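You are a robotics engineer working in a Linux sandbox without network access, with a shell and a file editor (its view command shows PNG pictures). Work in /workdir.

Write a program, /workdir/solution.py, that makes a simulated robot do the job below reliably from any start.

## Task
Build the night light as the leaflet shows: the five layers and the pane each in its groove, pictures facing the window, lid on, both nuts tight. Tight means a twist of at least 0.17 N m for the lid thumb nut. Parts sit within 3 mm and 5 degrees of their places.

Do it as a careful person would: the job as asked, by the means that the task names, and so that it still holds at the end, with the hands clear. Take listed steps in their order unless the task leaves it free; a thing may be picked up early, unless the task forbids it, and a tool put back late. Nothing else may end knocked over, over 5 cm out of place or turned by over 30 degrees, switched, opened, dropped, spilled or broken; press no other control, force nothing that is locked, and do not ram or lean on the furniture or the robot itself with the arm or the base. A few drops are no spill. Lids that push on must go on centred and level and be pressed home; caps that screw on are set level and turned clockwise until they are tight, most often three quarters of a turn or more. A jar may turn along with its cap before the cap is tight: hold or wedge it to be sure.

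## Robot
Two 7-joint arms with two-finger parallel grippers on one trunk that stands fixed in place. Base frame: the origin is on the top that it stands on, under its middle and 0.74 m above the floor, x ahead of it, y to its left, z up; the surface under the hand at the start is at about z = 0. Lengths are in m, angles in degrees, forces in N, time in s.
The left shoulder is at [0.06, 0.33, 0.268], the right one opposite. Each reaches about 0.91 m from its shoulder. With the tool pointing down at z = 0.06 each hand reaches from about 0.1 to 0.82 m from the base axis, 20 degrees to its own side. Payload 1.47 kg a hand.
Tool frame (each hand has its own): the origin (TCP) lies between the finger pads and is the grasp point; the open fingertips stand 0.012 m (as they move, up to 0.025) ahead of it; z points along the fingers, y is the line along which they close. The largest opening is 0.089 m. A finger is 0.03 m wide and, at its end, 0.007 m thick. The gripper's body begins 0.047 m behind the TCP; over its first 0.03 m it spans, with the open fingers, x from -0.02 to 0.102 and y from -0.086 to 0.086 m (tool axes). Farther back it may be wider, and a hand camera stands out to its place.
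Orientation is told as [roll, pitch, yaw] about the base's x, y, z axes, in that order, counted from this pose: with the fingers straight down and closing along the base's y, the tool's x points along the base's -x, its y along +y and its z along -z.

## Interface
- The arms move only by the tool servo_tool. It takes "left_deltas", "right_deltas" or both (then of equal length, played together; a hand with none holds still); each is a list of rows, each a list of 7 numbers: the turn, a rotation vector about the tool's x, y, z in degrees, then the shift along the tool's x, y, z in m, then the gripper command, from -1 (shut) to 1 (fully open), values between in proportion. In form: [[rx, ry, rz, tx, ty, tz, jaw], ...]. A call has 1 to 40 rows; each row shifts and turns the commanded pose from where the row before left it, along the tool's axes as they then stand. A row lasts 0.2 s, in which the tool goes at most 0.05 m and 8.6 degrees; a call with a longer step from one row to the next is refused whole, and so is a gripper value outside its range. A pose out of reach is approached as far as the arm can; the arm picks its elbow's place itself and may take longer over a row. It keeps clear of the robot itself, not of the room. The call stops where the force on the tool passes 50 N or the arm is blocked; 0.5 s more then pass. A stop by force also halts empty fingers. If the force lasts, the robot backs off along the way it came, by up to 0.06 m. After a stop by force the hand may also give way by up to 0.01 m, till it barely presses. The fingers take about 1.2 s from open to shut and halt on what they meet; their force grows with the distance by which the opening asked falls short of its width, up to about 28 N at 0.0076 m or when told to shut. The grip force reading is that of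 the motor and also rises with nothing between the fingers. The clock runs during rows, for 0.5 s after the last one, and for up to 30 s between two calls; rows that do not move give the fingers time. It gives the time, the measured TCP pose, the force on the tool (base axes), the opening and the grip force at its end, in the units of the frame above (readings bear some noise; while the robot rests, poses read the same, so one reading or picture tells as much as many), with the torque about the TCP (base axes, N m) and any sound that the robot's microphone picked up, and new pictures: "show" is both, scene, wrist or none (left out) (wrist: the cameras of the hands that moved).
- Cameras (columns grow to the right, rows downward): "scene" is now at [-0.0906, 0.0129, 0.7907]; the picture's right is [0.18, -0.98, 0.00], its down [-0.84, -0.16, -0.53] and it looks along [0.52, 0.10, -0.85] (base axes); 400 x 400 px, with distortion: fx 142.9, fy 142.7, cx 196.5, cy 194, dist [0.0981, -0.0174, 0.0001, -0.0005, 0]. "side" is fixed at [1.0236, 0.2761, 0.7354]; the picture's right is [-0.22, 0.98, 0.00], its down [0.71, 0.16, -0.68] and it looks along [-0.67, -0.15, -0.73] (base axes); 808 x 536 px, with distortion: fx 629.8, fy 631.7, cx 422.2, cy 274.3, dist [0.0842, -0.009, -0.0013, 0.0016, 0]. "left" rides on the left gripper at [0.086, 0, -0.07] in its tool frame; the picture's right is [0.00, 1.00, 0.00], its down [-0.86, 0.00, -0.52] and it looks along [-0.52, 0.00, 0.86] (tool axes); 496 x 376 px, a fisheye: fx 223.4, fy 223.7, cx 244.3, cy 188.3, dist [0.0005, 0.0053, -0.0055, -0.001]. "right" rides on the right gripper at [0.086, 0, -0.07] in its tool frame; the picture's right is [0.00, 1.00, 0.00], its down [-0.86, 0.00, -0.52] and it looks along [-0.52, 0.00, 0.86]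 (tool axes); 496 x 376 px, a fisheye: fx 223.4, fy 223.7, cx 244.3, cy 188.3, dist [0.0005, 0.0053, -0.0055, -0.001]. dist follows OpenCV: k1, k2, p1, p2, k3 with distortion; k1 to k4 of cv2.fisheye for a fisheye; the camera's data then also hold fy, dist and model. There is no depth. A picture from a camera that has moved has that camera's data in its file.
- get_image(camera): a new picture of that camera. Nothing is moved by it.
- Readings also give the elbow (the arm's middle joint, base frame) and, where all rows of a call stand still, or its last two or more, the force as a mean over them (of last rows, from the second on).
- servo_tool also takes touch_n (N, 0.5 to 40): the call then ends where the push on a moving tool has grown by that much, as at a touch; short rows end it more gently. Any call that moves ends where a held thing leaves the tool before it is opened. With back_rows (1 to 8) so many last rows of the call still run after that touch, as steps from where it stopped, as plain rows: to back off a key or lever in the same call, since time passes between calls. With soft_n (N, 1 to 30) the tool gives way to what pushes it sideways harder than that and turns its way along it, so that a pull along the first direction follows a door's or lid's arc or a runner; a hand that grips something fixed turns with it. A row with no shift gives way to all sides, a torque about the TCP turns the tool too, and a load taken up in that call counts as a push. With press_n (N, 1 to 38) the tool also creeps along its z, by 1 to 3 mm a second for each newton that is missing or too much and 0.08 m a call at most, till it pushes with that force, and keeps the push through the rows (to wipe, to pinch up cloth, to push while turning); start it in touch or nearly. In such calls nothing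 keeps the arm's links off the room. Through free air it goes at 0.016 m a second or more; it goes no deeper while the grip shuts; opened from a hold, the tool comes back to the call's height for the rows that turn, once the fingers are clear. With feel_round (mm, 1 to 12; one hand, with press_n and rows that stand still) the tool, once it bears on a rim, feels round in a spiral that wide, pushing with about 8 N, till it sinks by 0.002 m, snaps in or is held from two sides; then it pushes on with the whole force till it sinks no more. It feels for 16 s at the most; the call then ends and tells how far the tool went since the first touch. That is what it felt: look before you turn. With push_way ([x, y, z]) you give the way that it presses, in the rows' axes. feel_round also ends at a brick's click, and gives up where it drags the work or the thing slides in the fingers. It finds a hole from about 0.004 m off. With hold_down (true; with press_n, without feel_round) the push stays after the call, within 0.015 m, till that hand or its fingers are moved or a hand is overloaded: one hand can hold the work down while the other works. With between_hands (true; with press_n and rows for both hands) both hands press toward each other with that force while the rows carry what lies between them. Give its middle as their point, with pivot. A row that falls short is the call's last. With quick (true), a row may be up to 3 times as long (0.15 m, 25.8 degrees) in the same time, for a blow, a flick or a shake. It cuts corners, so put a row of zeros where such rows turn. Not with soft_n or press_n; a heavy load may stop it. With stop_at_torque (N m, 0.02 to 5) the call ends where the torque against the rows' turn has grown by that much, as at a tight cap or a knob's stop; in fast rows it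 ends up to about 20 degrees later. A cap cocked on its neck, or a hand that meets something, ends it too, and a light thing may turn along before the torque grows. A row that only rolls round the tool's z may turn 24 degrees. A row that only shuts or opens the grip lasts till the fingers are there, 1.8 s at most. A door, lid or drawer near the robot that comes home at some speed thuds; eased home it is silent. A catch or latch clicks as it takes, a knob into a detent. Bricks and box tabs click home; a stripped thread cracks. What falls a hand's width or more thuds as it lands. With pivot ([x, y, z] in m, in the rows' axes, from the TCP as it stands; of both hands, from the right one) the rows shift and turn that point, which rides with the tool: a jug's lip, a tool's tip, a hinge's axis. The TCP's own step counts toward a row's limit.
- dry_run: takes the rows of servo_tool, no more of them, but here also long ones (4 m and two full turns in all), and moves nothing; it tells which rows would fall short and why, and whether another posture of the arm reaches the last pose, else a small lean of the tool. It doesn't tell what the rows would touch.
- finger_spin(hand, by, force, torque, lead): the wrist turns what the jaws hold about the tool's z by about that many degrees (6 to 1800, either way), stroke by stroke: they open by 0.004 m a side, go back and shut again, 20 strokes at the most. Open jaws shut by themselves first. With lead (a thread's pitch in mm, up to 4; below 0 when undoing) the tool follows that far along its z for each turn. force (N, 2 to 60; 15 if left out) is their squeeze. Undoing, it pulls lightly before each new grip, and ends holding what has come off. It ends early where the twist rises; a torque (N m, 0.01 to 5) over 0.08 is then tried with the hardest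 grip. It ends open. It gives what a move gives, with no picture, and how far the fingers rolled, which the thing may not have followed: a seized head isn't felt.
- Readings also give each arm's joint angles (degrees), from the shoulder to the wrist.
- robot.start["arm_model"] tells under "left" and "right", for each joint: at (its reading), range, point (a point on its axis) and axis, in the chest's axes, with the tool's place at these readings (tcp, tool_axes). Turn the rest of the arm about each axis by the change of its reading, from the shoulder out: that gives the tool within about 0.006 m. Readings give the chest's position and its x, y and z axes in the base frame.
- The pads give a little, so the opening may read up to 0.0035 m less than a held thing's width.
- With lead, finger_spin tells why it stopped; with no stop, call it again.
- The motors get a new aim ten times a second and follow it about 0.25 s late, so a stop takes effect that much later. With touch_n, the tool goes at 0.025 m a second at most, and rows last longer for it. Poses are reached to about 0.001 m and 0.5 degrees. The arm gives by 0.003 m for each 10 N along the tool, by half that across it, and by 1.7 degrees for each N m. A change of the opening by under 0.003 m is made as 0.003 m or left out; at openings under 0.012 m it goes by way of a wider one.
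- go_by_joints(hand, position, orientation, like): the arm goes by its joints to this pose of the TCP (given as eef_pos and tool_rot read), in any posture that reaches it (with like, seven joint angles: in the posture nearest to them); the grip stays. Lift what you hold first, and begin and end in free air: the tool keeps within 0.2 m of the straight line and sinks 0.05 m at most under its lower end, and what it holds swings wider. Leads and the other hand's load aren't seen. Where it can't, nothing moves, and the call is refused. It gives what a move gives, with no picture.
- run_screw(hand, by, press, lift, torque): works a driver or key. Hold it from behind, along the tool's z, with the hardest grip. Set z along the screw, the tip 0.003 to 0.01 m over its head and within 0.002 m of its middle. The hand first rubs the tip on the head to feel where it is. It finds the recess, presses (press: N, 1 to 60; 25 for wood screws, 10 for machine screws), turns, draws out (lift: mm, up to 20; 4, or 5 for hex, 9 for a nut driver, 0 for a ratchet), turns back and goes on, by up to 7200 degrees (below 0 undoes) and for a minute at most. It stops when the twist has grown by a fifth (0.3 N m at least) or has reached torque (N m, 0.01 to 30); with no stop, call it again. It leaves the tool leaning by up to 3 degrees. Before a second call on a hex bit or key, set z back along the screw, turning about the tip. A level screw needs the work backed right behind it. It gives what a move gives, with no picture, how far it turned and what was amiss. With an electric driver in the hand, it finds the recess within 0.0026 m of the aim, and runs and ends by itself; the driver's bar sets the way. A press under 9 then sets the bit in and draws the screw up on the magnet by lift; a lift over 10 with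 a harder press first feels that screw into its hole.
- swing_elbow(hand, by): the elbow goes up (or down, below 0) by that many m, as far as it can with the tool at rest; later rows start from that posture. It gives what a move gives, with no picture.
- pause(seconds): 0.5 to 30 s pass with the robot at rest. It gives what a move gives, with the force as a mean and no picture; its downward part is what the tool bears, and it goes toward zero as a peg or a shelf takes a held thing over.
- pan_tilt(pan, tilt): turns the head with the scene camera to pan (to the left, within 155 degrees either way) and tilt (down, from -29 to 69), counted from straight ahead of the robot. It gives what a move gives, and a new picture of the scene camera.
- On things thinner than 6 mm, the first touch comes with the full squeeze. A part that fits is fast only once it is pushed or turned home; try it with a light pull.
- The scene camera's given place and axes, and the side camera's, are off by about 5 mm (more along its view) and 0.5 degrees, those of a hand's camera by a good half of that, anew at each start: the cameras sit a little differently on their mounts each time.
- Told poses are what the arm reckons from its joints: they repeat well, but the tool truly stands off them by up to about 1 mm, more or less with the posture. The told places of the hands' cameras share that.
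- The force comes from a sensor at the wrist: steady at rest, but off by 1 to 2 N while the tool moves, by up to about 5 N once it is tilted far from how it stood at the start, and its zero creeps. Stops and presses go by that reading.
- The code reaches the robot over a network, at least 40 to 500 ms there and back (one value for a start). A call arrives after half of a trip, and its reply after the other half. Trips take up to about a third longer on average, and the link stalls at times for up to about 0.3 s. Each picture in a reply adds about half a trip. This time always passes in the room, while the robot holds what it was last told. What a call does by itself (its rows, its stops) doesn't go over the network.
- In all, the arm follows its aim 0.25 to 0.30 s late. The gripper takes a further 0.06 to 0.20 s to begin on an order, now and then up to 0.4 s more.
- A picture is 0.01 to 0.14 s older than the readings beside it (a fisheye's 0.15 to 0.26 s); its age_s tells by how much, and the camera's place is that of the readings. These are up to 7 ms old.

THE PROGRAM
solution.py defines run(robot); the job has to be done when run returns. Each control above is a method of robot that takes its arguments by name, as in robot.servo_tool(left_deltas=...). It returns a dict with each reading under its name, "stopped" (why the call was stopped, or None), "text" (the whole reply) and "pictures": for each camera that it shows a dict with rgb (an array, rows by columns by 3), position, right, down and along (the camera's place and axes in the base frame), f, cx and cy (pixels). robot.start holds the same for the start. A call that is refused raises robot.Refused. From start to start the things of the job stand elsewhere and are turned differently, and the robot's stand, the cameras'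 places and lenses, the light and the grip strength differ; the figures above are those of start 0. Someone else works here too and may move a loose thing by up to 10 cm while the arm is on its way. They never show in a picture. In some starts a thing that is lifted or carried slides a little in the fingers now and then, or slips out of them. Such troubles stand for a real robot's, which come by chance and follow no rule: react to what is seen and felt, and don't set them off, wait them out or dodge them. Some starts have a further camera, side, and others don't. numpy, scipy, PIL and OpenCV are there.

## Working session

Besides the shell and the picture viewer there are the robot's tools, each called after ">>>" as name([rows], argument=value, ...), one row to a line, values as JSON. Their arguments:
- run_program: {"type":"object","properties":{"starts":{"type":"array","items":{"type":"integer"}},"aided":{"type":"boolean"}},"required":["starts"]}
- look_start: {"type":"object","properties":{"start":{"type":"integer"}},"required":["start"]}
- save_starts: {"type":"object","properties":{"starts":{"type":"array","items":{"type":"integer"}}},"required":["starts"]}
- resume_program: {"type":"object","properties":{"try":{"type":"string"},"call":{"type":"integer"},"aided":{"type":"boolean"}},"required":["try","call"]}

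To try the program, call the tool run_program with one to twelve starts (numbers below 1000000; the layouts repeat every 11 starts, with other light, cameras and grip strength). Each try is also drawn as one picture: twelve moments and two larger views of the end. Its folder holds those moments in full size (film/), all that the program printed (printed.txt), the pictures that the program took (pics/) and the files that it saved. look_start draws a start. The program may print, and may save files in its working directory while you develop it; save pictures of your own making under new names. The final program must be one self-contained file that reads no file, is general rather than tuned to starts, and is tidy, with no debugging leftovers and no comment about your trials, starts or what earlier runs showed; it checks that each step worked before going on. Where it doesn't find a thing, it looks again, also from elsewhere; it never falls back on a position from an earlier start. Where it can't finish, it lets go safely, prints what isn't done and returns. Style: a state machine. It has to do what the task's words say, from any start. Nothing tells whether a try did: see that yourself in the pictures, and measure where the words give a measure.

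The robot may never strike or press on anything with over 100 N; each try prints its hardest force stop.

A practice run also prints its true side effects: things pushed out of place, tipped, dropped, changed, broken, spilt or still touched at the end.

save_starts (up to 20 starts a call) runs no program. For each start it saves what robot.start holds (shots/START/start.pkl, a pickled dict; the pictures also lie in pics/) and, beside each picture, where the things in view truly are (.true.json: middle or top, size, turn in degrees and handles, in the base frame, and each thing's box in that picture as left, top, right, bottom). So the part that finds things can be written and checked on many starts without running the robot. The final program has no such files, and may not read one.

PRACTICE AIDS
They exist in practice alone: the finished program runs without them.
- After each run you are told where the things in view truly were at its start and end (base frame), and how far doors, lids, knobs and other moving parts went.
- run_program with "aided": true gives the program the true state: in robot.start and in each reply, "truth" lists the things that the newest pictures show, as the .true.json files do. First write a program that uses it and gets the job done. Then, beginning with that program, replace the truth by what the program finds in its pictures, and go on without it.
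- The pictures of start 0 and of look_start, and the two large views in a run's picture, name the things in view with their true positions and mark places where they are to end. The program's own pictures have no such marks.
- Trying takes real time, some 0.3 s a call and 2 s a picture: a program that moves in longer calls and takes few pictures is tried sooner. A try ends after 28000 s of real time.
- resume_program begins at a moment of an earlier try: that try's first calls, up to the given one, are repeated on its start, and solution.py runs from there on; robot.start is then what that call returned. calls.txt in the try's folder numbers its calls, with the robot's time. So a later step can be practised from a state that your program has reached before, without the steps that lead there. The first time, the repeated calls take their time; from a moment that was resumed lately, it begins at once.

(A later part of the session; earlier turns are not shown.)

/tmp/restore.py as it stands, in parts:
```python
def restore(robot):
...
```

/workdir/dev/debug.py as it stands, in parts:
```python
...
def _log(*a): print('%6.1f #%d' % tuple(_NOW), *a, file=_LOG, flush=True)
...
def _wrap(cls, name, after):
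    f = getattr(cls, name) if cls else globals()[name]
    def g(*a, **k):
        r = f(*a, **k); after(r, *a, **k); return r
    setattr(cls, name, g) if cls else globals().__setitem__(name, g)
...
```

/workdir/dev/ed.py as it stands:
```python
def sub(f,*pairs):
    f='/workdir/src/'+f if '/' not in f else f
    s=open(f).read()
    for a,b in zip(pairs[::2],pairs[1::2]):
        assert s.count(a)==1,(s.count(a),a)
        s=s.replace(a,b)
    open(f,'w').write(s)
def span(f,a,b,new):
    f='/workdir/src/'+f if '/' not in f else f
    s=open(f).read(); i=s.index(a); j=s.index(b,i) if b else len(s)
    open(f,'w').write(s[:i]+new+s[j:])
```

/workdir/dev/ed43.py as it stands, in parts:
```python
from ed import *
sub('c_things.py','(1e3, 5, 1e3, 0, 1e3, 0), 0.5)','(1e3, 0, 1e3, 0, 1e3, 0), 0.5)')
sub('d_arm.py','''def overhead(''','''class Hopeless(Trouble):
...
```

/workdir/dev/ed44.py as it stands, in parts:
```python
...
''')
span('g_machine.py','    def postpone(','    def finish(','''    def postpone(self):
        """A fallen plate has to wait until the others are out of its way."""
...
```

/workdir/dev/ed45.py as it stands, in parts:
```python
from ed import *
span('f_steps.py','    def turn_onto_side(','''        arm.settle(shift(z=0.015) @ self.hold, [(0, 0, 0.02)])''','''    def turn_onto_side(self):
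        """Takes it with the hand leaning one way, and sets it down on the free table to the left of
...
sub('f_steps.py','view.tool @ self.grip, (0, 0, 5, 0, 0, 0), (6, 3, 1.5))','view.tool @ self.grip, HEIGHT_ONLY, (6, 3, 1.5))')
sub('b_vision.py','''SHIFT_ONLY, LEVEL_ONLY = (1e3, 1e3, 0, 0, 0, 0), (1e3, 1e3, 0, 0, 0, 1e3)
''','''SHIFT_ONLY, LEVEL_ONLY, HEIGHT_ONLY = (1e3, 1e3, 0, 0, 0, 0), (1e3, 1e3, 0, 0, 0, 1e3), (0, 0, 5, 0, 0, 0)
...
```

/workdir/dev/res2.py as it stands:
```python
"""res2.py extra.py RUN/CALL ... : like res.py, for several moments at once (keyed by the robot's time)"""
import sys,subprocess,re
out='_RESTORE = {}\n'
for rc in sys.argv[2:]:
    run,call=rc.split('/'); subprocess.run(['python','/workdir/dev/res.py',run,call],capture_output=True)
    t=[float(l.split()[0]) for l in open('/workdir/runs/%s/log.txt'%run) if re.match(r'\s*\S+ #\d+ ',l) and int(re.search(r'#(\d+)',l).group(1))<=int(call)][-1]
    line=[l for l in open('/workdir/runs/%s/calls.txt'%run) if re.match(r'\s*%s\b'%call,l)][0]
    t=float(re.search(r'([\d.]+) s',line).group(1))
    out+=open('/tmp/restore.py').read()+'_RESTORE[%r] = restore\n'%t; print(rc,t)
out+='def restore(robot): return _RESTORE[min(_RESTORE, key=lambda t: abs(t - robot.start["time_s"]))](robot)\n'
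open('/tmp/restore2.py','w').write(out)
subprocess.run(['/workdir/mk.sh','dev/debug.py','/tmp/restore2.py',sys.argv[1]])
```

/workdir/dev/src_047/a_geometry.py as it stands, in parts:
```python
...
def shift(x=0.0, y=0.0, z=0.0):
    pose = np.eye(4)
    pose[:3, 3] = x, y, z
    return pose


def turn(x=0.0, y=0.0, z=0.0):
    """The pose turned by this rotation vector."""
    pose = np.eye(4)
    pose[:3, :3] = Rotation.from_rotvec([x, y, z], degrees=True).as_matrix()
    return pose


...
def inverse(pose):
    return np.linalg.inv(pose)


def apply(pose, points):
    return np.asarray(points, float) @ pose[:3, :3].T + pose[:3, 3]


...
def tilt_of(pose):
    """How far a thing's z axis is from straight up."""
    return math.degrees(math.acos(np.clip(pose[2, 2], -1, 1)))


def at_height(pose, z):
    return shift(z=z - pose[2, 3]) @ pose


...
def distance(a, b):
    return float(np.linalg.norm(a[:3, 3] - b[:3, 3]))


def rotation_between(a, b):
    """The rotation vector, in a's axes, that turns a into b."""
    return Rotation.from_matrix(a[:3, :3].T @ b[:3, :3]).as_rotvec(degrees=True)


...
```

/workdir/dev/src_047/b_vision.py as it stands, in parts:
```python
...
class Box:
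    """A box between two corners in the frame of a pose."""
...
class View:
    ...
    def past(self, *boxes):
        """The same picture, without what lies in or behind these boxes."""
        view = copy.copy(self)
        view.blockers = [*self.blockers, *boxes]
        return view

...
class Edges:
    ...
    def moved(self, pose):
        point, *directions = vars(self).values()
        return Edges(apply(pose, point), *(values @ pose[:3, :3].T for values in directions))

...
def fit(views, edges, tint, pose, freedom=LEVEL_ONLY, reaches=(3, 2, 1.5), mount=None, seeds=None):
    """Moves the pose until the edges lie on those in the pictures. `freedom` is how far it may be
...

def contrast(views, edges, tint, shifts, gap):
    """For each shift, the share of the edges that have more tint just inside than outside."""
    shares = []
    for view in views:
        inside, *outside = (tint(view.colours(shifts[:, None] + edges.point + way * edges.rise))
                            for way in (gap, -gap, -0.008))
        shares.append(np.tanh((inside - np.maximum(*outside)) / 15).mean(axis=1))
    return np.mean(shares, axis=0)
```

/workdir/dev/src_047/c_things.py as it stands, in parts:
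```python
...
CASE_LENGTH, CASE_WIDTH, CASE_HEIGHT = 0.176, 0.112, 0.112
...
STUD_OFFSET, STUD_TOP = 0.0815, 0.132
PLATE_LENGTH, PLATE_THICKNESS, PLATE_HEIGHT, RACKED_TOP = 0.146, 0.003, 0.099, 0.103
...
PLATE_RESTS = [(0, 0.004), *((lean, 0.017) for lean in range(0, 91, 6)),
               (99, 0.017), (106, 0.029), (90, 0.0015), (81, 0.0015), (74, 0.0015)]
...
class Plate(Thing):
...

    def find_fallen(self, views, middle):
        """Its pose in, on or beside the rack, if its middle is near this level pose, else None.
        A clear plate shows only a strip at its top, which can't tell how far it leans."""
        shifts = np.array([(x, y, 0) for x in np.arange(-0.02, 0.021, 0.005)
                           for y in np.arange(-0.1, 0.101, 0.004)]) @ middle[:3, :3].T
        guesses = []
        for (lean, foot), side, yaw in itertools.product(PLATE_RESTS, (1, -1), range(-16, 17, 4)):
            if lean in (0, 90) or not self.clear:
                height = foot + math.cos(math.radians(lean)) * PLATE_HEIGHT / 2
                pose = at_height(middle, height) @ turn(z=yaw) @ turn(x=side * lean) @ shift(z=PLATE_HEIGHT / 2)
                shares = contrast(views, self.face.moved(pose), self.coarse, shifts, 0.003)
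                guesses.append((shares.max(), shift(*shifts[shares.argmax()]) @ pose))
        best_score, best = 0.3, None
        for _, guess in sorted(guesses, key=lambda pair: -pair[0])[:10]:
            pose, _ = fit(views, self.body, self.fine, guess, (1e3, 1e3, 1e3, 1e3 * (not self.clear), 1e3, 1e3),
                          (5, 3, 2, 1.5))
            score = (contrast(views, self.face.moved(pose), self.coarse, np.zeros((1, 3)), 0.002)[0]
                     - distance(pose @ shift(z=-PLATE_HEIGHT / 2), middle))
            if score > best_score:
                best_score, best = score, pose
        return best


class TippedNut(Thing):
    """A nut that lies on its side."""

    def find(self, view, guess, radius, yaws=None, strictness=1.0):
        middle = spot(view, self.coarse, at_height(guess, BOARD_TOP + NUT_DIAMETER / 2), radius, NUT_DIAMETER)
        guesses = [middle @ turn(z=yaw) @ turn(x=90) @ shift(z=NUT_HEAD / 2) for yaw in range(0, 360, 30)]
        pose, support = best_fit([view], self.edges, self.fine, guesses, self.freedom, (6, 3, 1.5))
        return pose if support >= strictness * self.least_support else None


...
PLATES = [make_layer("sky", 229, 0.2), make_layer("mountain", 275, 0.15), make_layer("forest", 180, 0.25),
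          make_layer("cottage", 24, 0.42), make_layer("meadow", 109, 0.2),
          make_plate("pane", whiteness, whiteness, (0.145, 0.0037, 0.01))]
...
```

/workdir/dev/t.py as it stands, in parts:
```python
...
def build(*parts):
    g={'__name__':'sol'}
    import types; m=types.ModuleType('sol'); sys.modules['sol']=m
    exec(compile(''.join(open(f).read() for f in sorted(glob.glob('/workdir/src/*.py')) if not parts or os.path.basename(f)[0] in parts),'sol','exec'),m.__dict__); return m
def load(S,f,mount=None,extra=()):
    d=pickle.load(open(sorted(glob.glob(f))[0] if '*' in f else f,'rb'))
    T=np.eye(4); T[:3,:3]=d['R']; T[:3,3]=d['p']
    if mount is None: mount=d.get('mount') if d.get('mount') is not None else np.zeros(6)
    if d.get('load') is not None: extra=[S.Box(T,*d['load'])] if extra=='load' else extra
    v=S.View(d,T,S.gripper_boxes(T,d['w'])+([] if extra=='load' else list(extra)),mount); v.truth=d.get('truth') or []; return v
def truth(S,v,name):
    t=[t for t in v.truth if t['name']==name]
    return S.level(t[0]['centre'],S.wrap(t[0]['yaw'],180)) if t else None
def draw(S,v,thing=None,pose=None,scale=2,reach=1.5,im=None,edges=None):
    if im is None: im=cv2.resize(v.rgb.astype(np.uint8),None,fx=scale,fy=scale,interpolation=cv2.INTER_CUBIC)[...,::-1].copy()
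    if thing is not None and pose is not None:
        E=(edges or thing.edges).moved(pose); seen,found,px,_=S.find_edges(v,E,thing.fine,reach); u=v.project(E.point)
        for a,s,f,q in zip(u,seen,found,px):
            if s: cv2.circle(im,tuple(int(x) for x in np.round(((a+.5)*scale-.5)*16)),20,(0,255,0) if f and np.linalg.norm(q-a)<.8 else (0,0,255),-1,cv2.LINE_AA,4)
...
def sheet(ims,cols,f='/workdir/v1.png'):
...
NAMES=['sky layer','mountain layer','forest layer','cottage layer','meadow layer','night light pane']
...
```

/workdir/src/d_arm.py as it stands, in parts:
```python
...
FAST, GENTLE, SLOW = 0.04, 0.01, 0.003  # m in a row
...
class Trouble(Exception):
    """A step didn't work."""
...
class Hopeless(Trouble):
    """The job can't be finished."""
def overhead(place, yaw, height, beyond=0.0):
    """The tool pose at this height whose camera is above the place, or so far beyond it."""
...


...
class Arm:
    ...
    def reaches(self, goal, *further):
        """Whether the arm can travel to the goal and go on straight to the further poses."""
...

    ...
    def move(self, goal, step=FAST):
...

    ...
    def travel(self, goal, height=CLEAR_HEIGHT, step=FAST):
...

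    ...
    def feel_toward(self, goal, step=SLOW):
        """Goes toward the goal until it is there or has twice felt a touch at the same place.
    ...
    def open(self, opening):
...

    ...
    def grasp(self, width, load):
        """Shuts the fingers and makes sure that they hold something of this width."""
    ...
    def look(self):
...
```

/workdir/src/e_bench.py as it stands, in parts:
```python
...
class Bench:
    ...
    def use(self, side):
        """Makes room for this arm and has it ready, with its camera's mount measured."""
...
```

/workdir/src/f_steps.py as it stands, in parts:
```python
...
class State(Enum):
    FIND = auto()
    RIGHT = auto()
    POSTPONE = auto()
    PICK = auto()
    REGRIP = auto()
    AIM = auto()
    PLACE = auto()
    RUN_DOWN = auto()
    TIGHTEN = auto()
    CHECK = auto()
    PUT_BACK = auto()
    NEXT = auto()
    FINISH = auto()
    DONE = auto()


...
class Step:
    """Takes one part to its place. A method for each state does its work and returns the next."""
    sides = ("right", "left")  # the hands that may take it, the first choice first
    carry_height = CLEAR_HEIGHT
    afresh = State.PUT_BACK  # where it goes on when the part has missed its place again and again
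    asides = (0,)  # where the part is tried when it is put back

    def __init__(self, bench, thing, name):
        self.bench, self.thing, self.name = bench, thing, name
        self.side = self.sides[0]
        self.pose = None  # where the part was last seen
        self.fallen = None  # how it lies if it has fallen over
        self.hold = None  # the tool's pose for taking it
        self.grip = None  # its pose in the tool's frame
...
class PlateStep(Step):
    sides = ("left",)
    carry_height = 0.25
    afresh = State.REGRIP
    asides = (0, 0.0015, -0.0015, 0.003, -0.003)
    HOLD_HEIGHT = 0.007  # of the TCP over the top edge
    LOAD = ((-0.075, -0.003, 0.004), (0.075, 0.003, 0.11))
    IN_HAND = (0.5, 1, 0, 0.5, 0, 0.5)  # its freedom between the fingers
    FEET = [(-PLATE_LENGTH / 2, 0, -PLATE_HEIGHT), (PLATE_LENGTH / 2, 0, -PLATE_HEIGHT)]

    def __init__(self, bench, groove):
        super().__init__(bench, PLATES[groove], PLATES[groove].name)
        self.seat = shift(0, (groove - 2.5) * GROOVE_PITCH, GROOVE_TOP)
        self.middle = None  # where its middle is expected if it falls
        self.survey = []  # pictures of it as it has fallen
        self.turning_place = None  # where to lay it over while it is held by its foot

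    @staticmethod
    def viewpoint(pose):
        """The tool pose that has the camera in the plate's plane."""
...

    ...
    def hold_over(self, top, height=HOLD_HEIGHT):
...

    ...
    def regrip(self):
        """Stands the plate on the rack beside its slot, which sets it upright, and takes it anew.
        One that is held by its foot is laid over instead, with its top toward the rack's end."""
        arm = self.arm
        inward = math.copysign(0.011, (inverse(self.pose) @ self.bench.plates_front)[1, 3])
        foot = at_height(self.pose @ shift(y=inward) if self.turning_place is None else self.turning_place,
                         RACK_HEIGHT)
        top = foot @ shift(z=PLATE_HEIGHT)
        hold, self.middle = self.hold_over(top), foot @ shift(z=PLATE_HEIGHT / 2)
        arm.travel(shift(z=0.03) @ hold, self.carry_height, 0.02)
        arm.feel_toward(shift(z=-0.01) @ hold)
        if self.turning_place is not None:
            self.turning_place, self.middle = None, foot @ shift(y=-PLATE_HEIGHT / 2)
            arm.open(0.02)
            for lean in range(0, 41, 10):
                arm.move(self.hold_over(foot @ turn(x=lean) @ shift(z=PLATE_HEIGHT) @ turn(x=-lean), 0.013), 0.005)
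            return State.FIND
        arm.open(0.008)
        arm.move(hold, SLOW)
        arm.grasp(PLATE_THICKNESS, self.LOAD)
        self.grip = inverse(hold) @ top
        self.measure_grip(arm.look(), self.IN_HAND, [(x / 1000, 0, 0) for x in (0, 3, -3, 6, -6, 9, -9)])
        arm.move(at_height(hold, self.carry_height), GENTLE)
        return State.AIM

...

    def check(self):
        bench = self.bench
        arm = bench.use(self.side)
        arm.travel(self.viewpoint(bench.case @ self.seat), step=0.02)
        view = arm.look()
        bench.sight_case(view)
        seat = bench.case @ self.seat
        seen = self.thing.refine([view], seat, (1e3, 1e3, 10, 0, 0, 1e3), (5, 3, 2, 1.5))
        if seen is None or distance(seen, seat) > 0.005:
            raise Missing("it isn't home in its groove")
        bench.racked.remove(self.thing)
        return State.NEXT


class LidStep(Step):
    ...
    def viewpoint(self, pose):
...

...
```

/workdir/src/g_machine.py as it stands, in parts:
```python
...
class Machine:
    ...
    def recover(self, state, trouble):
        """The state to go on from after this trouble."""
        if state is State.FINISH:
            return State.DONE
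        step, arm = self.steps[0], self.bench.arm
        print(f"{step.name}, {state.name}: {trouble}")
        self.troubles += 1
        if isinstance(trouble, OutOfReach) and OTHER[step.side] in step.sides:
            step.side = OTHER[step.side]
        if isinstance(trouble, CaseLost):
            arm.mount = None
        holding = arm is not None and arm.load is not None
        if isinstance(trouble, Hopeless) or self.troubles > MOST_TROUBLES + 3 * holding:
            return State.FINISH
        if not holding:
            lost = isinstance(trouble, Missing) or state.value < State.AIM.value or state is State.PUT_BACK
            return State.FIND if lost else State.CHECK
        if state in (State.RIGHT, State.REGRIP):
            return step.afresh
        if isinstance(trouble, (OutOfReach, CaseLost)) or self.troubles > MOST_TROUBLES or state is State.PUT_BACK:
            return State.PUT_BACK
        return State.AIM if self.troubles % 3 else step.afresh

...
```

>>> resume_program(try="060_start128", call=200, aided=true)

```text
start 128: the program ran to its end; ended at 350 s after 8 calls; force stops 0; side effects: none; picture: runs/067_start128/film.png
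truly, at the start (base frame, m): night light case middle [0.435, 0.118, 0.066], turned 178.0 degrees; sky layer middle [0.67, 0.134, 0.054], turned 180.0 degrees; mountain layer middle [0.67, 0.02, 0.054], turned -180.0 degrees; forest layer middle [0.67, 0.21, 0.054], turned 180.0 degrees; cottage layer middle [0.67, 0.058, 0.054], turned 180.0 degrees; meadow layer middle [0.67, 0.172, 0.054], turned 180.0 degrees; night light pane middle [0.67, 0.096, 0.054], turned 180.0 degrees; lamp lid middle [0.182, 0.103, 0.03], turned 166.0 degrees; lid thumb nut middle [0.247, 0.201, 0.013], turned 76.0 degrees; lid thumb nut middle [0.169, 0.219, 0.013], turned 76.0 degrees; night light leaflet middle [0.407, -0.154, 0.133], turned -178.0 degrees; lamp lid board middle [0.193, 0.147, 0.008], turned 166.0 degrees; layer rack middle [0.67, 0.115, 0.008], turned 180.0 degrees
truly, at the end (base frame, m): night light case middle [0.435, 0.118, 0.066], turned 178.0 degrees; sky layer middle [0.434, 0.08, 0.062], turned 178.0 degrees; mountain layer middle [0.435, 0.096, 0.062], turned 178.0 degrees; forest layer middle [0.435, 0.11, 0.062], turned 178.0 degrees; cottage layer middle [0.436, 0.125, 0.062], turned 178.0 degrees; meadow layer middle [0.447, 0.139, 0.126], turned 164.0 degrees; night light pane middle [0.67, 0.096, 0.054], turned -180.0 degrees; lamp lid middle [0.182, 0.103, 0.03], turned 166.0 degrees; lid thumb nut middle [0.247, 0.201, 0.013], turned 76.0 degrees; lid thumb nut middle [0.169, 0.219, 0.013], turned 76.0 degrees; night light leaflet middle [0.407, -0.154, 0.133], turned -178.0 degrees; lamp lid board middle [0.193, 0.147, 0.008], turned 166.0 degrees; layer rack middle [0.67, 0.115, 0.008], turned -180.0 degrees
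```

>>> resume_program(try="060_start126", call=107, aided=true)

```text
start 126: the program ran to its end; ended at 153 s after 8 calls; force stops 0; side effects: none; picture: runs/068_start126/film.png
truly, at the start (base frame, m): night light case middle [0.449, 0.146, 0.066], turned -167.0 degrees; sky layer middle [0.67, 0.134, 0.054], turned 180.0 degrees; mountain layer middle [0.67, 0.02, 0.054], turned -180.0 degrees; forest layer middle [0.67, 0.21, 0.054], turned 180.0 degrees; cottage layer middle [0.67, 0.058, 0.054], turned 180.0 degrees; meadow layer middle [0.67, 0.172, 0.054], turned 180.0 degrees; night light pane middle [0.67, 0.096, 0.054], turned 180.0 degrees; lamp lid middle [0.18, 0.067, 0.03], turned 171.0 degrees; lid thumb nut middle [0.237, 0.17, 0.013], turned 81.0 degrees; lid thumb nut middle [0.157, 0.182, 0.013], turned 81.0 degrees; night light leaflet middle [0.495, -0.162, 0.133], turned 171.0 degrees; lamp lid board middle [0.187, 0.112, 0.008], turned 171.0 degrees
truly, at the end (base frame, m): night light case middle [0.449, 0.146, 0.066], turned -167.0 degrees; sky layer middle [0.458, 0.109, 0.062], turned -167.0 degrees; mountain layer middle [0.453, 0.123, 0.062], turned -167.0 degrees; forest layer middle [0.453, 0.137, 0.098], turned -176.0 degrees; cottage layer middle [0.67, 0.058, 0.054], turned 180.0 degrees; meadow layer middle [0.67, 0.172, 0.054], turned 180.0 degrees; night light pane middle [0.67, 0.096, 0.054], turned 180.0 degrees; lamp lid middle [0.18, 0.067, 0.03], turned 171.0 degrees; lid thumb nut middle [0.237, 0.17, 0.013], turned 81.0 degrees; lid thumb nut middle [0.157, 0.182, 0.013], turned 81.0 degrees; night light leaflet middle [0.495, -0.162, 0.133], turned 171.0 degrees; layer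 rack middle [0.67, 0.115, 0.008], turned 180.0 degrees; lamp lid board middle [0.187, 0.112, 0.008], turned 171.0 degrees
```

>>> resume_program(try="060_start121", call=145, aided=true)

```text
start 121: the program ran to its end; ended at 266 s after 8 calls; force stops 0; side effects: none; picture: runs/069_start121/film.png
truly, at the start (base frame, m): night light case middle [0.457, 0.146, 0.066], turned 177.0 degrees; sky layer middle [0.67, 0.134, 0.054], turned 180.0 degrees; mountain layer middle [0.67, 0.02, 0.054], turned -180.0 degrees; forest layer middle [0.67, 0.21, 0.054], turned 180.0 degrees; cottage layer middle [0.67, 0.058, 0.054], turned 180.0 degrees; meadow layer middle [0.67, 0.172, 0.054], turned 180.0 degrees; night light pane middle [0.67, 0.096, 0.054], turned 180.0 degrees; lamp lid middle [0.184, 0.079, 0.03], turned 167.0 degrees; lid thumb nut middle [0.247, 0.178, 0.013], turned 77.0 degrees; lid thumb nut middle [0.168, 0.195, 0.013], turned 77.0 degrees; night light leaflet middle [0.458, -0.155, 0.133], turned 172.0 degrees; lamp lid board middle [0.193, 0.123, 0.008], turned 167.0 degrees; layer rack middle [0.67, 0.115, 0.008], turned 180.0 degrees
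truly, at the end (base frame, m): night light case middle [0.457, 0.146, 0.066], turned 177.0 degrees; sky layer middle [0.455, 0.108, 0.062], turned 177.0 degrees; mountain layer middle [0.455, 0.124, 0.062], turned 177.0 degrees; forest layer middle [0.457, 0.139, 0.062], turned 177.0 degrees; cottage layer middle [0.435, 0.16, 0.085], turned 90.0 degrees; meadow layer middle [0.67, 0.172, 0.054], turned 180.0 degrees; night light pane middle [0.67, 0.096, 0.054], turned 180.0 degrees; lamp lid middle [0.184, 0.079, 0.03], turned 167.0 degrees; lid thumb nut middle [0.247, 0.178, 0.013], turned 77.0 degrees; lid thumb nut middle [0.168, 0.195, 0.013], turned 77.0 degrees; night light leaflet middle [0.458, -0.155, 0.133], turned 172.0 degrees; lamp lid board middle [0.193, 0.123, 0.008], turned 167.0 degrees; layer rack middle [0.67, 0.115, 0.008], turned 180.0 degrees
```

>>> resume_program(try="060_start122", call=63, aided=true)

```text
start 122: the program ran to its end; ended at 97 s after 8 calls; force stops 0; side effects: none; picture: runs/070_start122/film.png
truly, at the start (base frame, m): night light case middle [0.439, 0.173, 0.066], turned -179.0 degrees; sky layer middle [0.665, 0.138, 0.054], turned -179.0 degrees; mountain layer middle [0.667, 0.024, 0.054], turned -179.0 degrees; forest layer middle [0.664, 0.214, 0.054], turned -179.0 degrees; cottage layer middle [0.666, 0.062, 0.054], turned -179.0 degrees; meadow layer middle [0.664, 0.176, 0.054], turned -179.0 degrees; night light pane middle [0.666, 0.1, 0.054], turned -179.0 degrees; lamp lid middle [0.222, 0.099, 0.03], turned -179.0 degrees; lid thumb nut middle [0.261, 0.209, 0.013], turned 91.0 degrees; lid thumb nut middle [0.181, 0.208, 0.013], turned 91.0 degrees; night light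 leaflet middle [0.32, -0.144, 0.133], turned 171.0 degrees; lamp lid board middle [0.221, 0.144, 0.008], turned -179.0 degrees; layer rack middle [0.665, 0.119, 0.008], turned -179.0 degrees
truly, at the end (base frame, m): night light case middle [0.439, 0.173, 0.066], turned -179.0 degrees; sky layer middle [0.423, 0.127, 0.085], turned 91.0 degrees; mountain layer middle [0.667, 0.024, 0.054], turned -179.0 degrees; forest layer middle [0.664, 0.214, 0.054], turned -179.0 degrees; cottage layer middle [0.666, 0.062, 0.054], turned -179.0 degrees; meadow layer middle [0.664, 0.176, 0.054], turned -179.0 degrees; night light pane middle [0.666, 0.1, 0.054], turned -179.0 degrees; lamp lid middle [0.222, 0.099, 0.03], turned -179.0 degrees; lid thumb nut middle [0.261, 0.209, 0.013], turned 91.0 degrees; lid thumb nut middle [0.181, 0.208, 0.013], turned 91.0 degrees; night light leaflet middle [0.32, -0.144, 0.133], turned 171.0 degrees; lamp lid board middle [0.221, 0.144, 0.008], turned -179.0 degrees; layer rack middle [0.665, 0.119, 0.008], turned -179.0 degrees
```

>>> resume_program(try="051_start61", call=57, aided=true)

```text
start 61: the program ran to its end; ended at 80 s after 8 calls; force stops 0; side effects: none; picture: runs/071_start61/film.png
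truly, at the start (base frame, m): night light case middle [0.457, 0.167, 0.066], turned 176.0 degrees; sky layer middle [0.67, 0.134, 0.054], turned -180.0 degrees; mountain layer middle [0.67, 0.02, 0.054], turned -180.0 degrees; forest layer middle [0.67, 0.21, 0.054], turned -180.0 degrees; cottage layer middle [0.67, 0.058, 0.054], turned -180.0 degrees; meadow layer middle [0.67, 0.172, 0.054], turned -180.0 degrees; night light pane middle [0.67, 0.096, 0.054], turned -180.0 degrees; lamp lid middle [0.229, 0.093, 0.03], turned -165.0 degrees; lid thumb nut middle [0.24, 0.209, 0.013], turned 105.0 degrees; lid thumb nut middle [0.162, 0.189, 0.013], turned 105.0 degrees; night light leaflet middle [0.404, -0.16, 0.133], turned 179.0 degrees; lamp lid board middle [0.218, 0.136, 0.008], turned -165.0 degrees; layer rack middle [0.67, 0.115, 0.008], turned -180.0 degrees
truly, at the end (base frame, m): night light case middle [0.457, 0.167, 0.066], turned 176.0 degrees; sky layer middle [0.459, 0.129, 0.125], turned 175.0 degrees; mountain layer middle [0.67, 0.02, 0.054], turned -180.0 degrees; forest layer middle [0.67, 0.21, 0.054], turned -180.0 degrees; cottage layer middle [0.67, 0.058, 0.054], turned -180.0 degrees; meadow layer middle [0.67, 0.172, 0.054], turned -180.0 degrees; night light pane middle [0.67, 0.096, 0.054], turned -180.0 degrees; lamp lid middle [0.229, 0.093, 0.03], turned -165.0 degrees; lid thumb nut middle [0.24, 0.209, 0.013], turned 105.0 degrees; lid thumb nut middle [0.162, 0.189, 0.013], turned 105.0 degrees; night light leaflet middle [0.404, -0.16, 0.133], turned 179.0 degrees; lamp lid board middle [0.218, 0.136, 0.008], turned -165.0 degrees; layer rack middle [0.67, 0.115, 0.008], turned -180.0 degrees
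```

```bash
cd /workdir/dev && ls ../runs | tail -7 && cat > a.py <<'E'
from t import *
ims=[]
for d in sorted(glob.glob('/workdir/runs/*'))[-7:]:
    for n in (1,2): ims.append(pickle.load(open(d+'/v%03d.pkl'%n,'rb'))['rgb'][:330,70:430,::-1])
sheet(ims,4)
E
python a.py
```

```text
065_start120
066_start124
067_start128
068_start126
069_start121
070_start122
071_start61
```

View /workdir/v1.png

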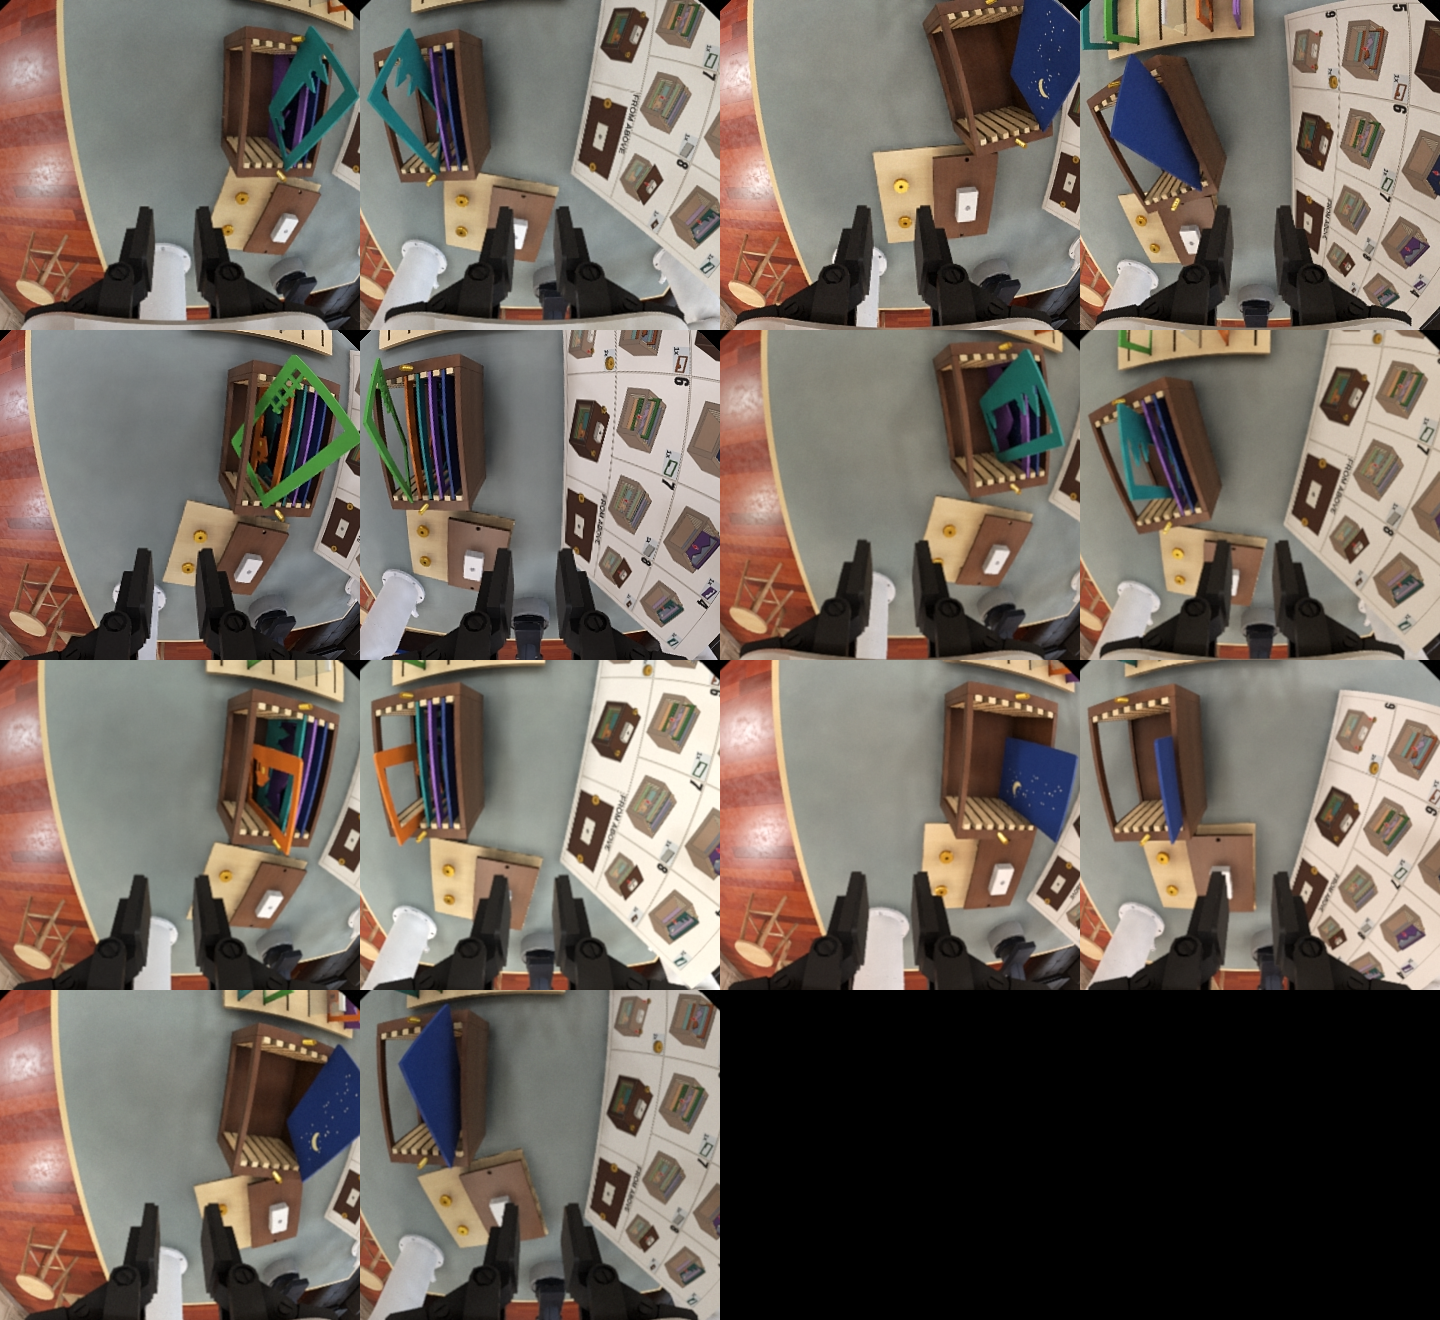

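```bash
cd /workdir && cp -r src dev/src_071 && cd dev && python - <<'E'
from ed import *
span('c_things.py','    def find_fallen(self','class TippedNut','''    def match(self, views, middles, shifts, floor):
        """Yields scores and poses for it, with its middle near one of these poses, shifted by one of
        the shifts. Only what shows above the floor counts."""
        def scores(pose, shifts, gap):
            face = self.face.moved(pose)
            above = face.point[:, 2] > floor
            if not above.any():
                return np.zeros(1)
            return above.mean() * contrast(views, face[above], self.coarse, shifts, gap)

        guesses = []
        for middle in middles:
            pose = middle @ shift(z=PLATE_HEIGHT / 2)
            shares = scores(pose, shifts, 0.003)
            guesses.append((shares.max(), shift(*shifts[shares.argmax()]) @ pose))
        freedom = (1e3, 1e3, 1e3, 1e3 * (not self.clear), 1e3, 1e3)
        upper_parts = [view.past(Box(np.eye(4), (-2, -2, -2), (2, 2, floor))) for view in views]
        for _, guess in sorted(guesses, key=lambda pair: -pair[0])[:10]:
            pose, _ = fit(upper_parts, self.body, self.fine, guess, freedom, (5, 3, 2, 1.5))
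            yield scores(pose, np.zeros((1, 3)), 0.002)[0], pose

    def find_fallen(self, views, middle):
        """Its pose in, on or beside the rack, if its middle is near this level pose, else None.
        A clear plate shows only a strip at its top, which can't tell how far it leans."""
        middles = [at_height(middle, foot + math.cos(math.radians(lean)) * PLATE_HEIGHT / 2)
                   @ turn(z=yaw) @ turn(x=side * lean)
                   for (lean, foot), side, yaw in itertools.product(PLATE_RESTS, (1, -1), range(-16, 17, 4))
                   if lean in (0, 90) or not self.clear]
        matches = [(score - distance(pose @ shift(z=-PLATE_HEIGHT / 2), middle), pose)
                   for score, pose in self.match(views, middles, shifts_over(middle, 0.02, 0.1), -1)]
        return best_over(0.3, matches)

    def find_askew(self, views, case):
        """Its pose if it stands in the case and out over the rim, else None."""
        middles = [case @ shift(z=height) @ turn(x=lean) @ turn(y=roll) for height, lean, roll
                   in itertools.product(np.arange(0.075, 0.141, 0.005), (-6, 0, 6), range(-90, 61, 5))]
        return best_over(0.15, self.match(views, middles, shifts_over(case, 0.03, 0.048), CASE_HEIGHT))


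''')
sub('b_vision.py','def contrast(views','''def shifts_over(pose, length, width):
    """Shifts on a grid that reaches so far along the pose's x and y."""
    xs, ys = np.meshgrid(np.arange(-length, length + 0.001, 0.005), np.arange(-width, width + 0.001, 0.004))
    return np.c_[xs.ravel(), ys.ravel()] @ pose[:3, :2].T


def best_over(least, matches):
    """The pose of the best of these scores and poses, or None if no score is over the least."""
    return max([(least, None), *matches], key=lambda match: match[0])[1]


def contrast(views''')
E
cat > a.py <<'E'
from t import *
S=build('a','b','c')
ims=[]
for d,k in zip(sorted(glob.glob('/workdir/runs/*'))[-7:],(2,0,4,2,3,0,0)):
    V=[load(S,d+'/v%03d.pkl'%n) for n in (1,2)]
    case=S.at_height(truth(S,V[0],'night light case'),0); out=[]
    for j in ([k,5,3] if k!=3 else [k,5,4]):
        P=S.PLATES[j]; t=time.time()
        middles = [case @ S.shift(z=height) @ S.turn(x=lean) @ S.turn(y=roll) for height, lean, roll in S.itertools.product(np.arange(0.075, 0.141, 0.005), (-6, 0, 6), range(-90, 61, 5))]
        m=sorted(P.match(V,middles,S.shifts_over(case,.03,.048),S.CASE_HEIGHT),key=lambda m:-m[0]); s,p=m[0]
        out.append('%s %.2f'%(P.name[:4],s))
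        if j==k:
            tr=[t for t in V[0].truth if t['name']==NAMES[k]][0]
            print(d[-8:],'%.1fs'%(time.time()-t),S.apply(p,(0,0,-.0495))*1000,tr['centre'],'tilt %.0f'%S.tilt_of(p),tr['tilt'],S.rotation_between(case,p),[round(x[0],2) for x in m[:4]])
            for v in V: ims.append(draw(S,v,P,p,scale=1,edges=P.body)[:330,70:430])
    print('    ',out)
sheet(ims,4)
E
python a.py
```

```text
start120 8.5s [443.71 166.62 124.05] [0.443, 0.167, 0.124] tilt 40 40 [  1.63 -39.48  -0.1 ] [np.float64(0.62), np.float64(0.61), np.float64(0.61), np.float64(0.61)]
     ['fore 0.62', 'pane 0.36', 'cott 0.01']
start124 9.3s [482.43  94.69 126.36] [0.484, 0.094, 0.127] tilt 41 41 [ -1.49 -41.26  -0.52] [np.float64(0.4), np.float64(0.4), np.float64(0.4), np.float64(0.4)]
     ['sky  0.40', 'pane 0.25', 'cott 0.03']
start128 8.7s [447.41 139.81 126.67] [0.447, 0.139, 0.126] tilt 47 47 [ 24.66 -40.43  -3.55] [np.float64(0.54), np.float64(0.54), np.float64(0.54), np.float64(0.54)]
     ['mead 0.54', 'pane 0.27', 'cott 0.14']
start126 8.0s [454.29 132.85  97.65] [0.453, 0.137, 0.098] tilt 65 65 [  2.31 -65.14   0.89] [np.float64(0.43), np.float64(0.43), np.float64(0.43), np.float64(0.43)]
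     ['fore 0.43', 'pane 0.29', 'cott 0.02']
start121 8.7s [434.95 160.02  85.48] [0.435, 0.16, 0.085] tilt 90 90 [  4.95 -89.79   5.76] [np.float64(0.39), np.float64(0.39), np.float64(0.39), np.float64(0.39)]
     ['cott 0.39', 'pane 0.36', 'mead 0.00']
start122 7.7s [423.05 128.19  85.68] [0.423, 0.127, 0.085] tilt 90 90 [  4.09 -89.63  -4.56] [np.float64(0.3), np.float64(0.3), np.float64(0.3), np.float64(0.3)]
     ['sky  0.30', 'pane 0.31', 'cott 0.04']
_start61 7.8s [459.16 128.8  125.7 ] [0.459, 0.129, 0.125] tilt 34 34 [  0.37 -34.    -0.79] [np.float64(0.42), np.float64(0.42), np.float64(0.42), np.float64(0.42)]
     ['sky  0.42', 'pane 0.21', 'cott 0.02']
```

```bash
cd /workdir/dev && python - <<'E'
from ed import *
sub('c_things.py','''        return best_over(0.15, self.match(views, middles, shifts_over(case, 0.03, 0.048), CASE_HEIGHT))''',
'''        matches = self.match(views, middles, shifts_over(case, 0.03, 0.048), CASE_HEIGHT)
        return best_over(0.45 if self.clear else 0.2, matches)''')
sub('f_steps.py','''    TIGHTEN = auto()
''','''    TIGHTEN = auto()
    RETRIEVE = auto()
''',
'''    asides = (0,)  #''','''    dropped = State.CHECK  # where it goes on when the part is lost over its place
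    asides = (0,)  #''',
'''    afresh = State.REGRIP
''','''    afresh = State.REGRIP
    dropped = State.RETRIEVE
''',
'''        self.turning_place = None  # where to lay it over while it is held by its foot
''','''        self.turning_place = None  # where to lay it over while it is held by its foot
        self.off_centre = 0.0  # how far from its middle it is held
''',
'''        arm.travel(shift(z=0.03) @ hold, self.carry_height, 0.02)
        arm.feel_toward(shift(z=-0.01) @ hold)
''','''        standing, self.off_centre = self.hold_over(top @ shift(self.off_centre)), 0.0
        arm.travel(shift(z=0.03) @ standing, self.carry_height, 0.02)
        arm.feel_toward(shift(z=-0.01) @ standing)
''',
'''    def check(self):
        bench = self.bench
        arm = bench.use(self.side)
        arm.travel(self.viewpoint(bench.case @ self.seat), step=0.02)''','''    def retrieve(self):
        """A plate that was dropped over the case may stand askew in it. It is then taken by its top
        edge, as near the middle as the case allows, and drawn out."""
        case, arm, views = self.bench.case, self.arm, []
        arm.open(0.02)
        for aside in (0.13, -0.13):
            arm.travel(overhead(apply(case, (0, aside, 0)), 180, 0.27, 0.04), 0.27)
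            views.append(arm.look())
        askew = self.thing.find_askew(views, case)
        if askew is None:
            return State.CHECK
        off_centre = min(np.linspace(-0.063, 0.063, 19),
                         key=lambda x: abs(x) + 10 * max(STUD_TOP + 0.016 - apply(askew, (x, 0, 0))[2], 0))
        plate_to_tool = shift(off_centre) @ inverse(self.pose) @ self.hold
        hold = askew @ plate_to_tool
        if not arm.reaches(hold @ shift(z=-0.035), hold, at_height(hold, 0.31)):
            raise Hopeless("it stands askew in the case, out of reach")
        arm.travel(hold @ shift(z=-0.035), 0.27)
        if not arm.feel_toward(hold):
            raise Trouble("the fingers met something on their way to it")
        arm.grasp(PLATE_THICKNESS, self.LOAD)
        self.off_centre = off_centre
        arm.move(at_height(hold, 0.31), GENTLE)
        arm.move(at_height(case @ plate_to_tool, 0.31), GENTLE)
        return State.REGRIP

    def check(self):
        bench = self.bench
        arm = bench.use(self.side)
        arm.travel(self.viewpoint(bench.case @ self.seat), step=0.02)''',
'''(1e3, 1e3, 10, 0, 0, 1e3), (5, 3, 2, 1.5))''','''(1e3, 1e3, 10, 0, 0, 1e3), (5, 3, 2, 1.5), strictness=0.7)''')
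sub('g_machine.py','return State.FIND if lost else State.CHECK','return State.FIND if lost else step.dropped',
'if state in (State.RIGHT, State.REGRIP):','if state in (State.RIGHT, State.REGRIP, State.RETRIEVE):')
E
cat > e32.py <<'E'

_wrap(Plate, 'find_askew', lambda r, p, V, c: _log('  FALLEN askew', None if r is None else (np.round(apply(r, (0, 0, -PLATE_HEIGHT / 2)) * 1000, 1), rotation_between(c, r))))
def run(robot):
    r, m, b, s, arm = restore(robot)
    s.hold = s.hold_over(s.pose); first = [State.RETRIEVE]; h = Machine.handler
    Machine.handler = lambda mm, state: h(mm, first.pop() if first else state)
    nxt = Machine.next
    def stop_after(mm):
        st = nxt(mm); return State.DONE if s not in mm.steps else st
    Machine.next = stop_after
    m.run(); _log('END cpu %.0f' % _tm.process_time())
E
cd ..; cat > dev/all7.sh <<'E'
python dev/res2.py $1 060_start120/117 060_start124/60 060_start128/200 060_start126/107 060_start121/145 060_start122/63 060_start123/119 051_start61/57 | tail -1
E
sh dev/all7.sh dev/e32.py
```

```text
051_start61/57 69.5
```

>>> resume_program(try="051_start61", call=57, aided=true)

```text
start 61: the program ran to its end; ended at 138 s after 40 calls; force stops 0; side effects: none; picture: runs/072_start61/film.png
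truly, at the start (base frame, m): night light case middle [0.457, 0.167, 0.066], turned 176.0 degrees; sky layer middle [0.67, 0.134, 0.054], turned -180.0 degrees; mountain layer middle [0.67, 0.02, 0.054], turned -180.0 degrees; forest layer middle [0.67, 0.21, 0.054], turned -180.0 degrees; cottage layer middle [0.67, 0.058, 0.054], turned -180.0 degrees; meadow layer middle [0.67, 0.172, 0.054], turned -180.0 degrees; night light pane middle [0.67, 0.096, 0.054], turned -180.0 degrees; lamp lid middle [0.229, 0.093, 0.03], turned -165.0 degrees; lid thumb nut middle [0.24, 0.209, 0.013], turned 105.0 degrees; lid thumb nut middle [0.162, 0.189, 0.013], turned 105.0 degrees; night light leaflet middle [0.404, -0.16, 0.133], turned 179.0 degrees; lamp lid board middle [0.218, 0.136, 0.008], turned -165.0 degrees; layer rack middle [0.67, 0.115, 0.008], turned -180.0 degrees
truly, at the end (base frame, m): night light case middle [0.457, 0.167, 0.066], turned 176.0 degrees; sky layer middle [0.454, 0.129, 0.062], turned 176.0 degrees; mountain layer middle [0.67, 0.02, 0.054], turned -180.0 degrees; forest layer middle [0.67, 0.21, 0.054], turned -180.0 degrees; cottage layer middle [0.67, 0.058, 0.054], turned -180.0 degrees; meadow layer middle [0.67, 0.172, 0.054], turned -180.0 degrees; night light pane middle [0.67, 0.096, 0.054], turned -180.0 degrees; lamp lid middle [0.229, 0.093, 0.03], turned -165.0 degrees; lid thumb nut middle [0.24, 0.209, 0.013], turned 105.0 degrees; lid thumb nut middle [0.162, 0.189, 0.013], turned 105.0 degrees; lamp lid board middle [0.218, 0.136, 0.008], turned -165.0 degrees; night light leaflet middle [0.404, -0.16, 0.133], turned 179.0 degrees; layer rack middle [0.67, 0.115, 0.008], turned -180.0 degrees
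```

>>> resume_program(try="060_start122", call=63, aided=true)

```text
start 122: the program ran to its end; ended at 297 s after 130 calls; force stops 0; side effects: none; picture: runs/073_start122/film.png
truly, at the start (base frame, m): night light case middle [0.439, 0.173, 0.066], turned -179.0 degrees; sky layer middle [0.665, 0.138, 0.054], turned -179.0 degrees; mountain layer middle [0.667, 0.024, 0.054], turned -179.0 degrees; forest layer middle [0.664, 0.214, 0.054], turned -179.0 degrees; cottage layer middle [0.666, 0.062, 0.054], turned -179.0 degrees; meadow layer middle [0.664, 0.176, 0.054], turned -179.0 degrees; night light pane middle [0.666, 0.1, 0.054], turned -179.0 degrees; lamp lid middle [0.222, 0.099, 0.03], turned -179.0 degrees; lid thumb nut middle [0.261, 0.209, 0.013], turned 91.0 degrees; lid thumb nut middle [0.181, 0.208, 0.013], turned 91.0 degrees; night light leaflet middle [0.32, -0.144, 0.133], turned 171.0 degrees; lamp lid board middle [0.221, 0.144, 0.008], turned -179.0 degrees; layer rack middle [0.665, 0.119, 0.008], turned -179.0 degrees
truly, at the end (base frame, m): night light case middle [0.439, 0.173, 0.066], turned -179.0 degrees; sky layer middle [0.605, 0.126, 0.066], turned -179.0 degrees; mountain layer middle [0.667, 0.024, 0.054], turned -179.0 degrees; forest layer middle [0.664, 0.214, 0.054], turned -179.0 degrees; cottage layer middle [0.667, 0.062, 0.054], turned -179.0 degrees; meadow layer middle [0.664, 0.176, 0.054], turned -179.0 degrees; night light pane middle [0.666, 0.1, 0.054], turned -179.0 degrees; lamp lid middle [0.222, 0.099, 0.03], turned -179.0 degrees; lid thumb nut middle [0.261, 0.209, 0.013], turned 91.0 degrees; lid thumb nut middle [0.181, 0.208, 0.013], turned 91.0 degrees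; night light leaflet middle [0.32, -0.144, 0.133], turned 171.0 degrees
sky layer, REGRIP: the left hand didn't get where it should
sky layer, REGRIP: it doesn't sit in the hand as it should
sky layer, REGRIP: it doesn't sit in the hand as it should
sky layer, REGRIP: it doesn't sit in the hand as it should
sky layer, REGRIP: it doesn't sit in the hand as it should
sky layer, REGRIP: it doesn't sit in the hand as it should
sky layer, REGRIP: it doesn't sit in the hand as it should
sky layer, REGRIP: it doesn't sit in the hand as it should
sky layer, REGRIP: it doesn't sit in the hand as it should
sky layer, REGRIP: it doesn't sit in the hand as it should
sky layer, REGRIP: it doesn't sit in the hand as it should
sky layer, REGRIP: it doesn't sit in the hand as it should
Not done: sky layer, mountain layer, forest layer, cottage layer, meadow layer, pane, lid, first nut, second nut
```

```bash
cd /workdir && head -50 runs/073_start122/log.txt | grep -v "TRUTH \(nut\|lamp\|night\|mount\|forest\|cott\|mead\|layer\)" | cut -c1-260
```

```text
   0.0 #0       TRUTH sky layer (0.423, 0.127, 0.085) 91.0 90
   0.0 #0 sky layer RETRIEVE
  87.0 #1     jaws 0.02 0.0201 T 0.0
  91.0 #5   look 1 left [391.8 303.2 270.1] y180.0 r[-0.2 -0.2]
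  96.3 #8   look 2 left [394.4  43.1 269.4] y180.0 r[-0.1 -0.2]
  96.3 #8   FALLEN askew (array([423.2, 128.3,  85.6]), array([  4.51, -89.6 ,  -4.36]))
 112.2 #12     felt True [367.5 121.9 147.8] y-179.3 r[84.4 -5.6] goal z 148.6
 114.2 #13       TRUTH sky layer (0.423, 0.128, 0.085) 90.0 90
 114.2 #13     jaws 0.0 0.0027 T -0.12
 118.3 #14       TRUTH sky layer (0.422, 0.128, 0.246) 90.0 90
 122.1 #15       TRUTH sky layer (0.438, 0.173, 0.254) -180.0 0
 122.1 #15 sky layer REGRIP
 125.4 #16     short [0.7118, 0.1311, 0.2528] [-0.2, 0.1, -179.2] [23.5, 61.6, -35.9, 20.9, 31.5, 100.9, 11.9] 
 125.4 #16       TRUTH sky layer (0.649, 0.13, 0.197) -179.0 0
 125.4 #16       TRUTH yellow t-shirt (0.846, -0.152, 0.023) None None
 125.4 #16 TROUBLE the left hand didn't get where it should -> REGRIP
 125.4 #16 sky layer REGRIP
 126.8 #17       TRUTH sky layer (0.602, 0.126, 0.195) -179.0 0
 128.6 #18       TRUTH sky layer (0.602, 0.125, 0.097) -179.0 0
 131.9 #19     stop [0.6656, 0.1265, 0.1208] [0.1, 0.0, -179.2] F [-0.4, 0.1, 0.8] [-0.01, -0.01, 0.0] w 0.0027 J7 2.5 stopped in row 13 (left hand): the force on the tool changed by as much as was asked; the commanded pose now lies on the row's line, as far a
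 131.9 #19       TRUTH sky layer (0.602, 0.125, 0.066) -179.0 0
 133.2 #20     stop [0.6655, 0.1266, 0.1209] [0.0, 0.0, -179.2] F [-0.2, 0.6, 0.7] [-0.06, 0.0, -0.01] w 0.0027 J7 2.5 stopped in row 3 (left hand): the force on the tool changed by as much as was asked; the commanded pose now lies on the row's line, as far al
 133.2 #20     felt False [665.5 126.6 120.9] y-179.2 r[0. 0.] goal z 112.0
 134.7 #21     jaws 0.008 0.008 T 0.0
 137.0 #23       TRUTH sky layer (0.602, 0.126, 0.066) -179.0 0
 137.0 #23     jaws 0.0 0.0027 T 0.01
 138.2 #25   look 3 left [664.6 127.1 121.6] y-179.2 r[0. 0.]
 138.2 #25     fit sky layer [3] [664.6 127.1 114.6] y-1.7 r[-0.  0.] sup 0.10 
 138.2 #25     fit sky layer [3] [667.6 127.1 114.6] y0.8 r[ 0. -0.] sup 0.00 
 138.2 #25     fit sky layer [3] [661.6 127.1 114.6] y0.8 r[ 0. -0.] sup 0.00 
 138.2 #25     fit sky layer [3] [670.6 126.9 114.6] y-1.8 r[-0.  0.] sup 0.10 
 138.2 #25     fit sky layer [3] [658.6 127.2 114.6] y-1.7 r[-0.  0.] sup 0.11 
 138.2 #25     fit sky layer [3] [673.6 127.2 114.6] y0.8 r[ 0. -0.] sup 0.00 
 138.2 #25     fit sky layer [3] [655.6 127.  114.6] y0.8 r[ 0. -0.] sup 0.00 
 138.2 #25 TROUBLE it doesn't sit in the hand as it should -> REGRIP
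 138.2 #25 sky layer REGRIP
 140.7 #26       TRUTH sky layer (0.602, 0.126, 0.193) -179.0 0
 141.7 #27       TRUTH sky layer (0.603, 0.126, 0.194) -179.0 0
```

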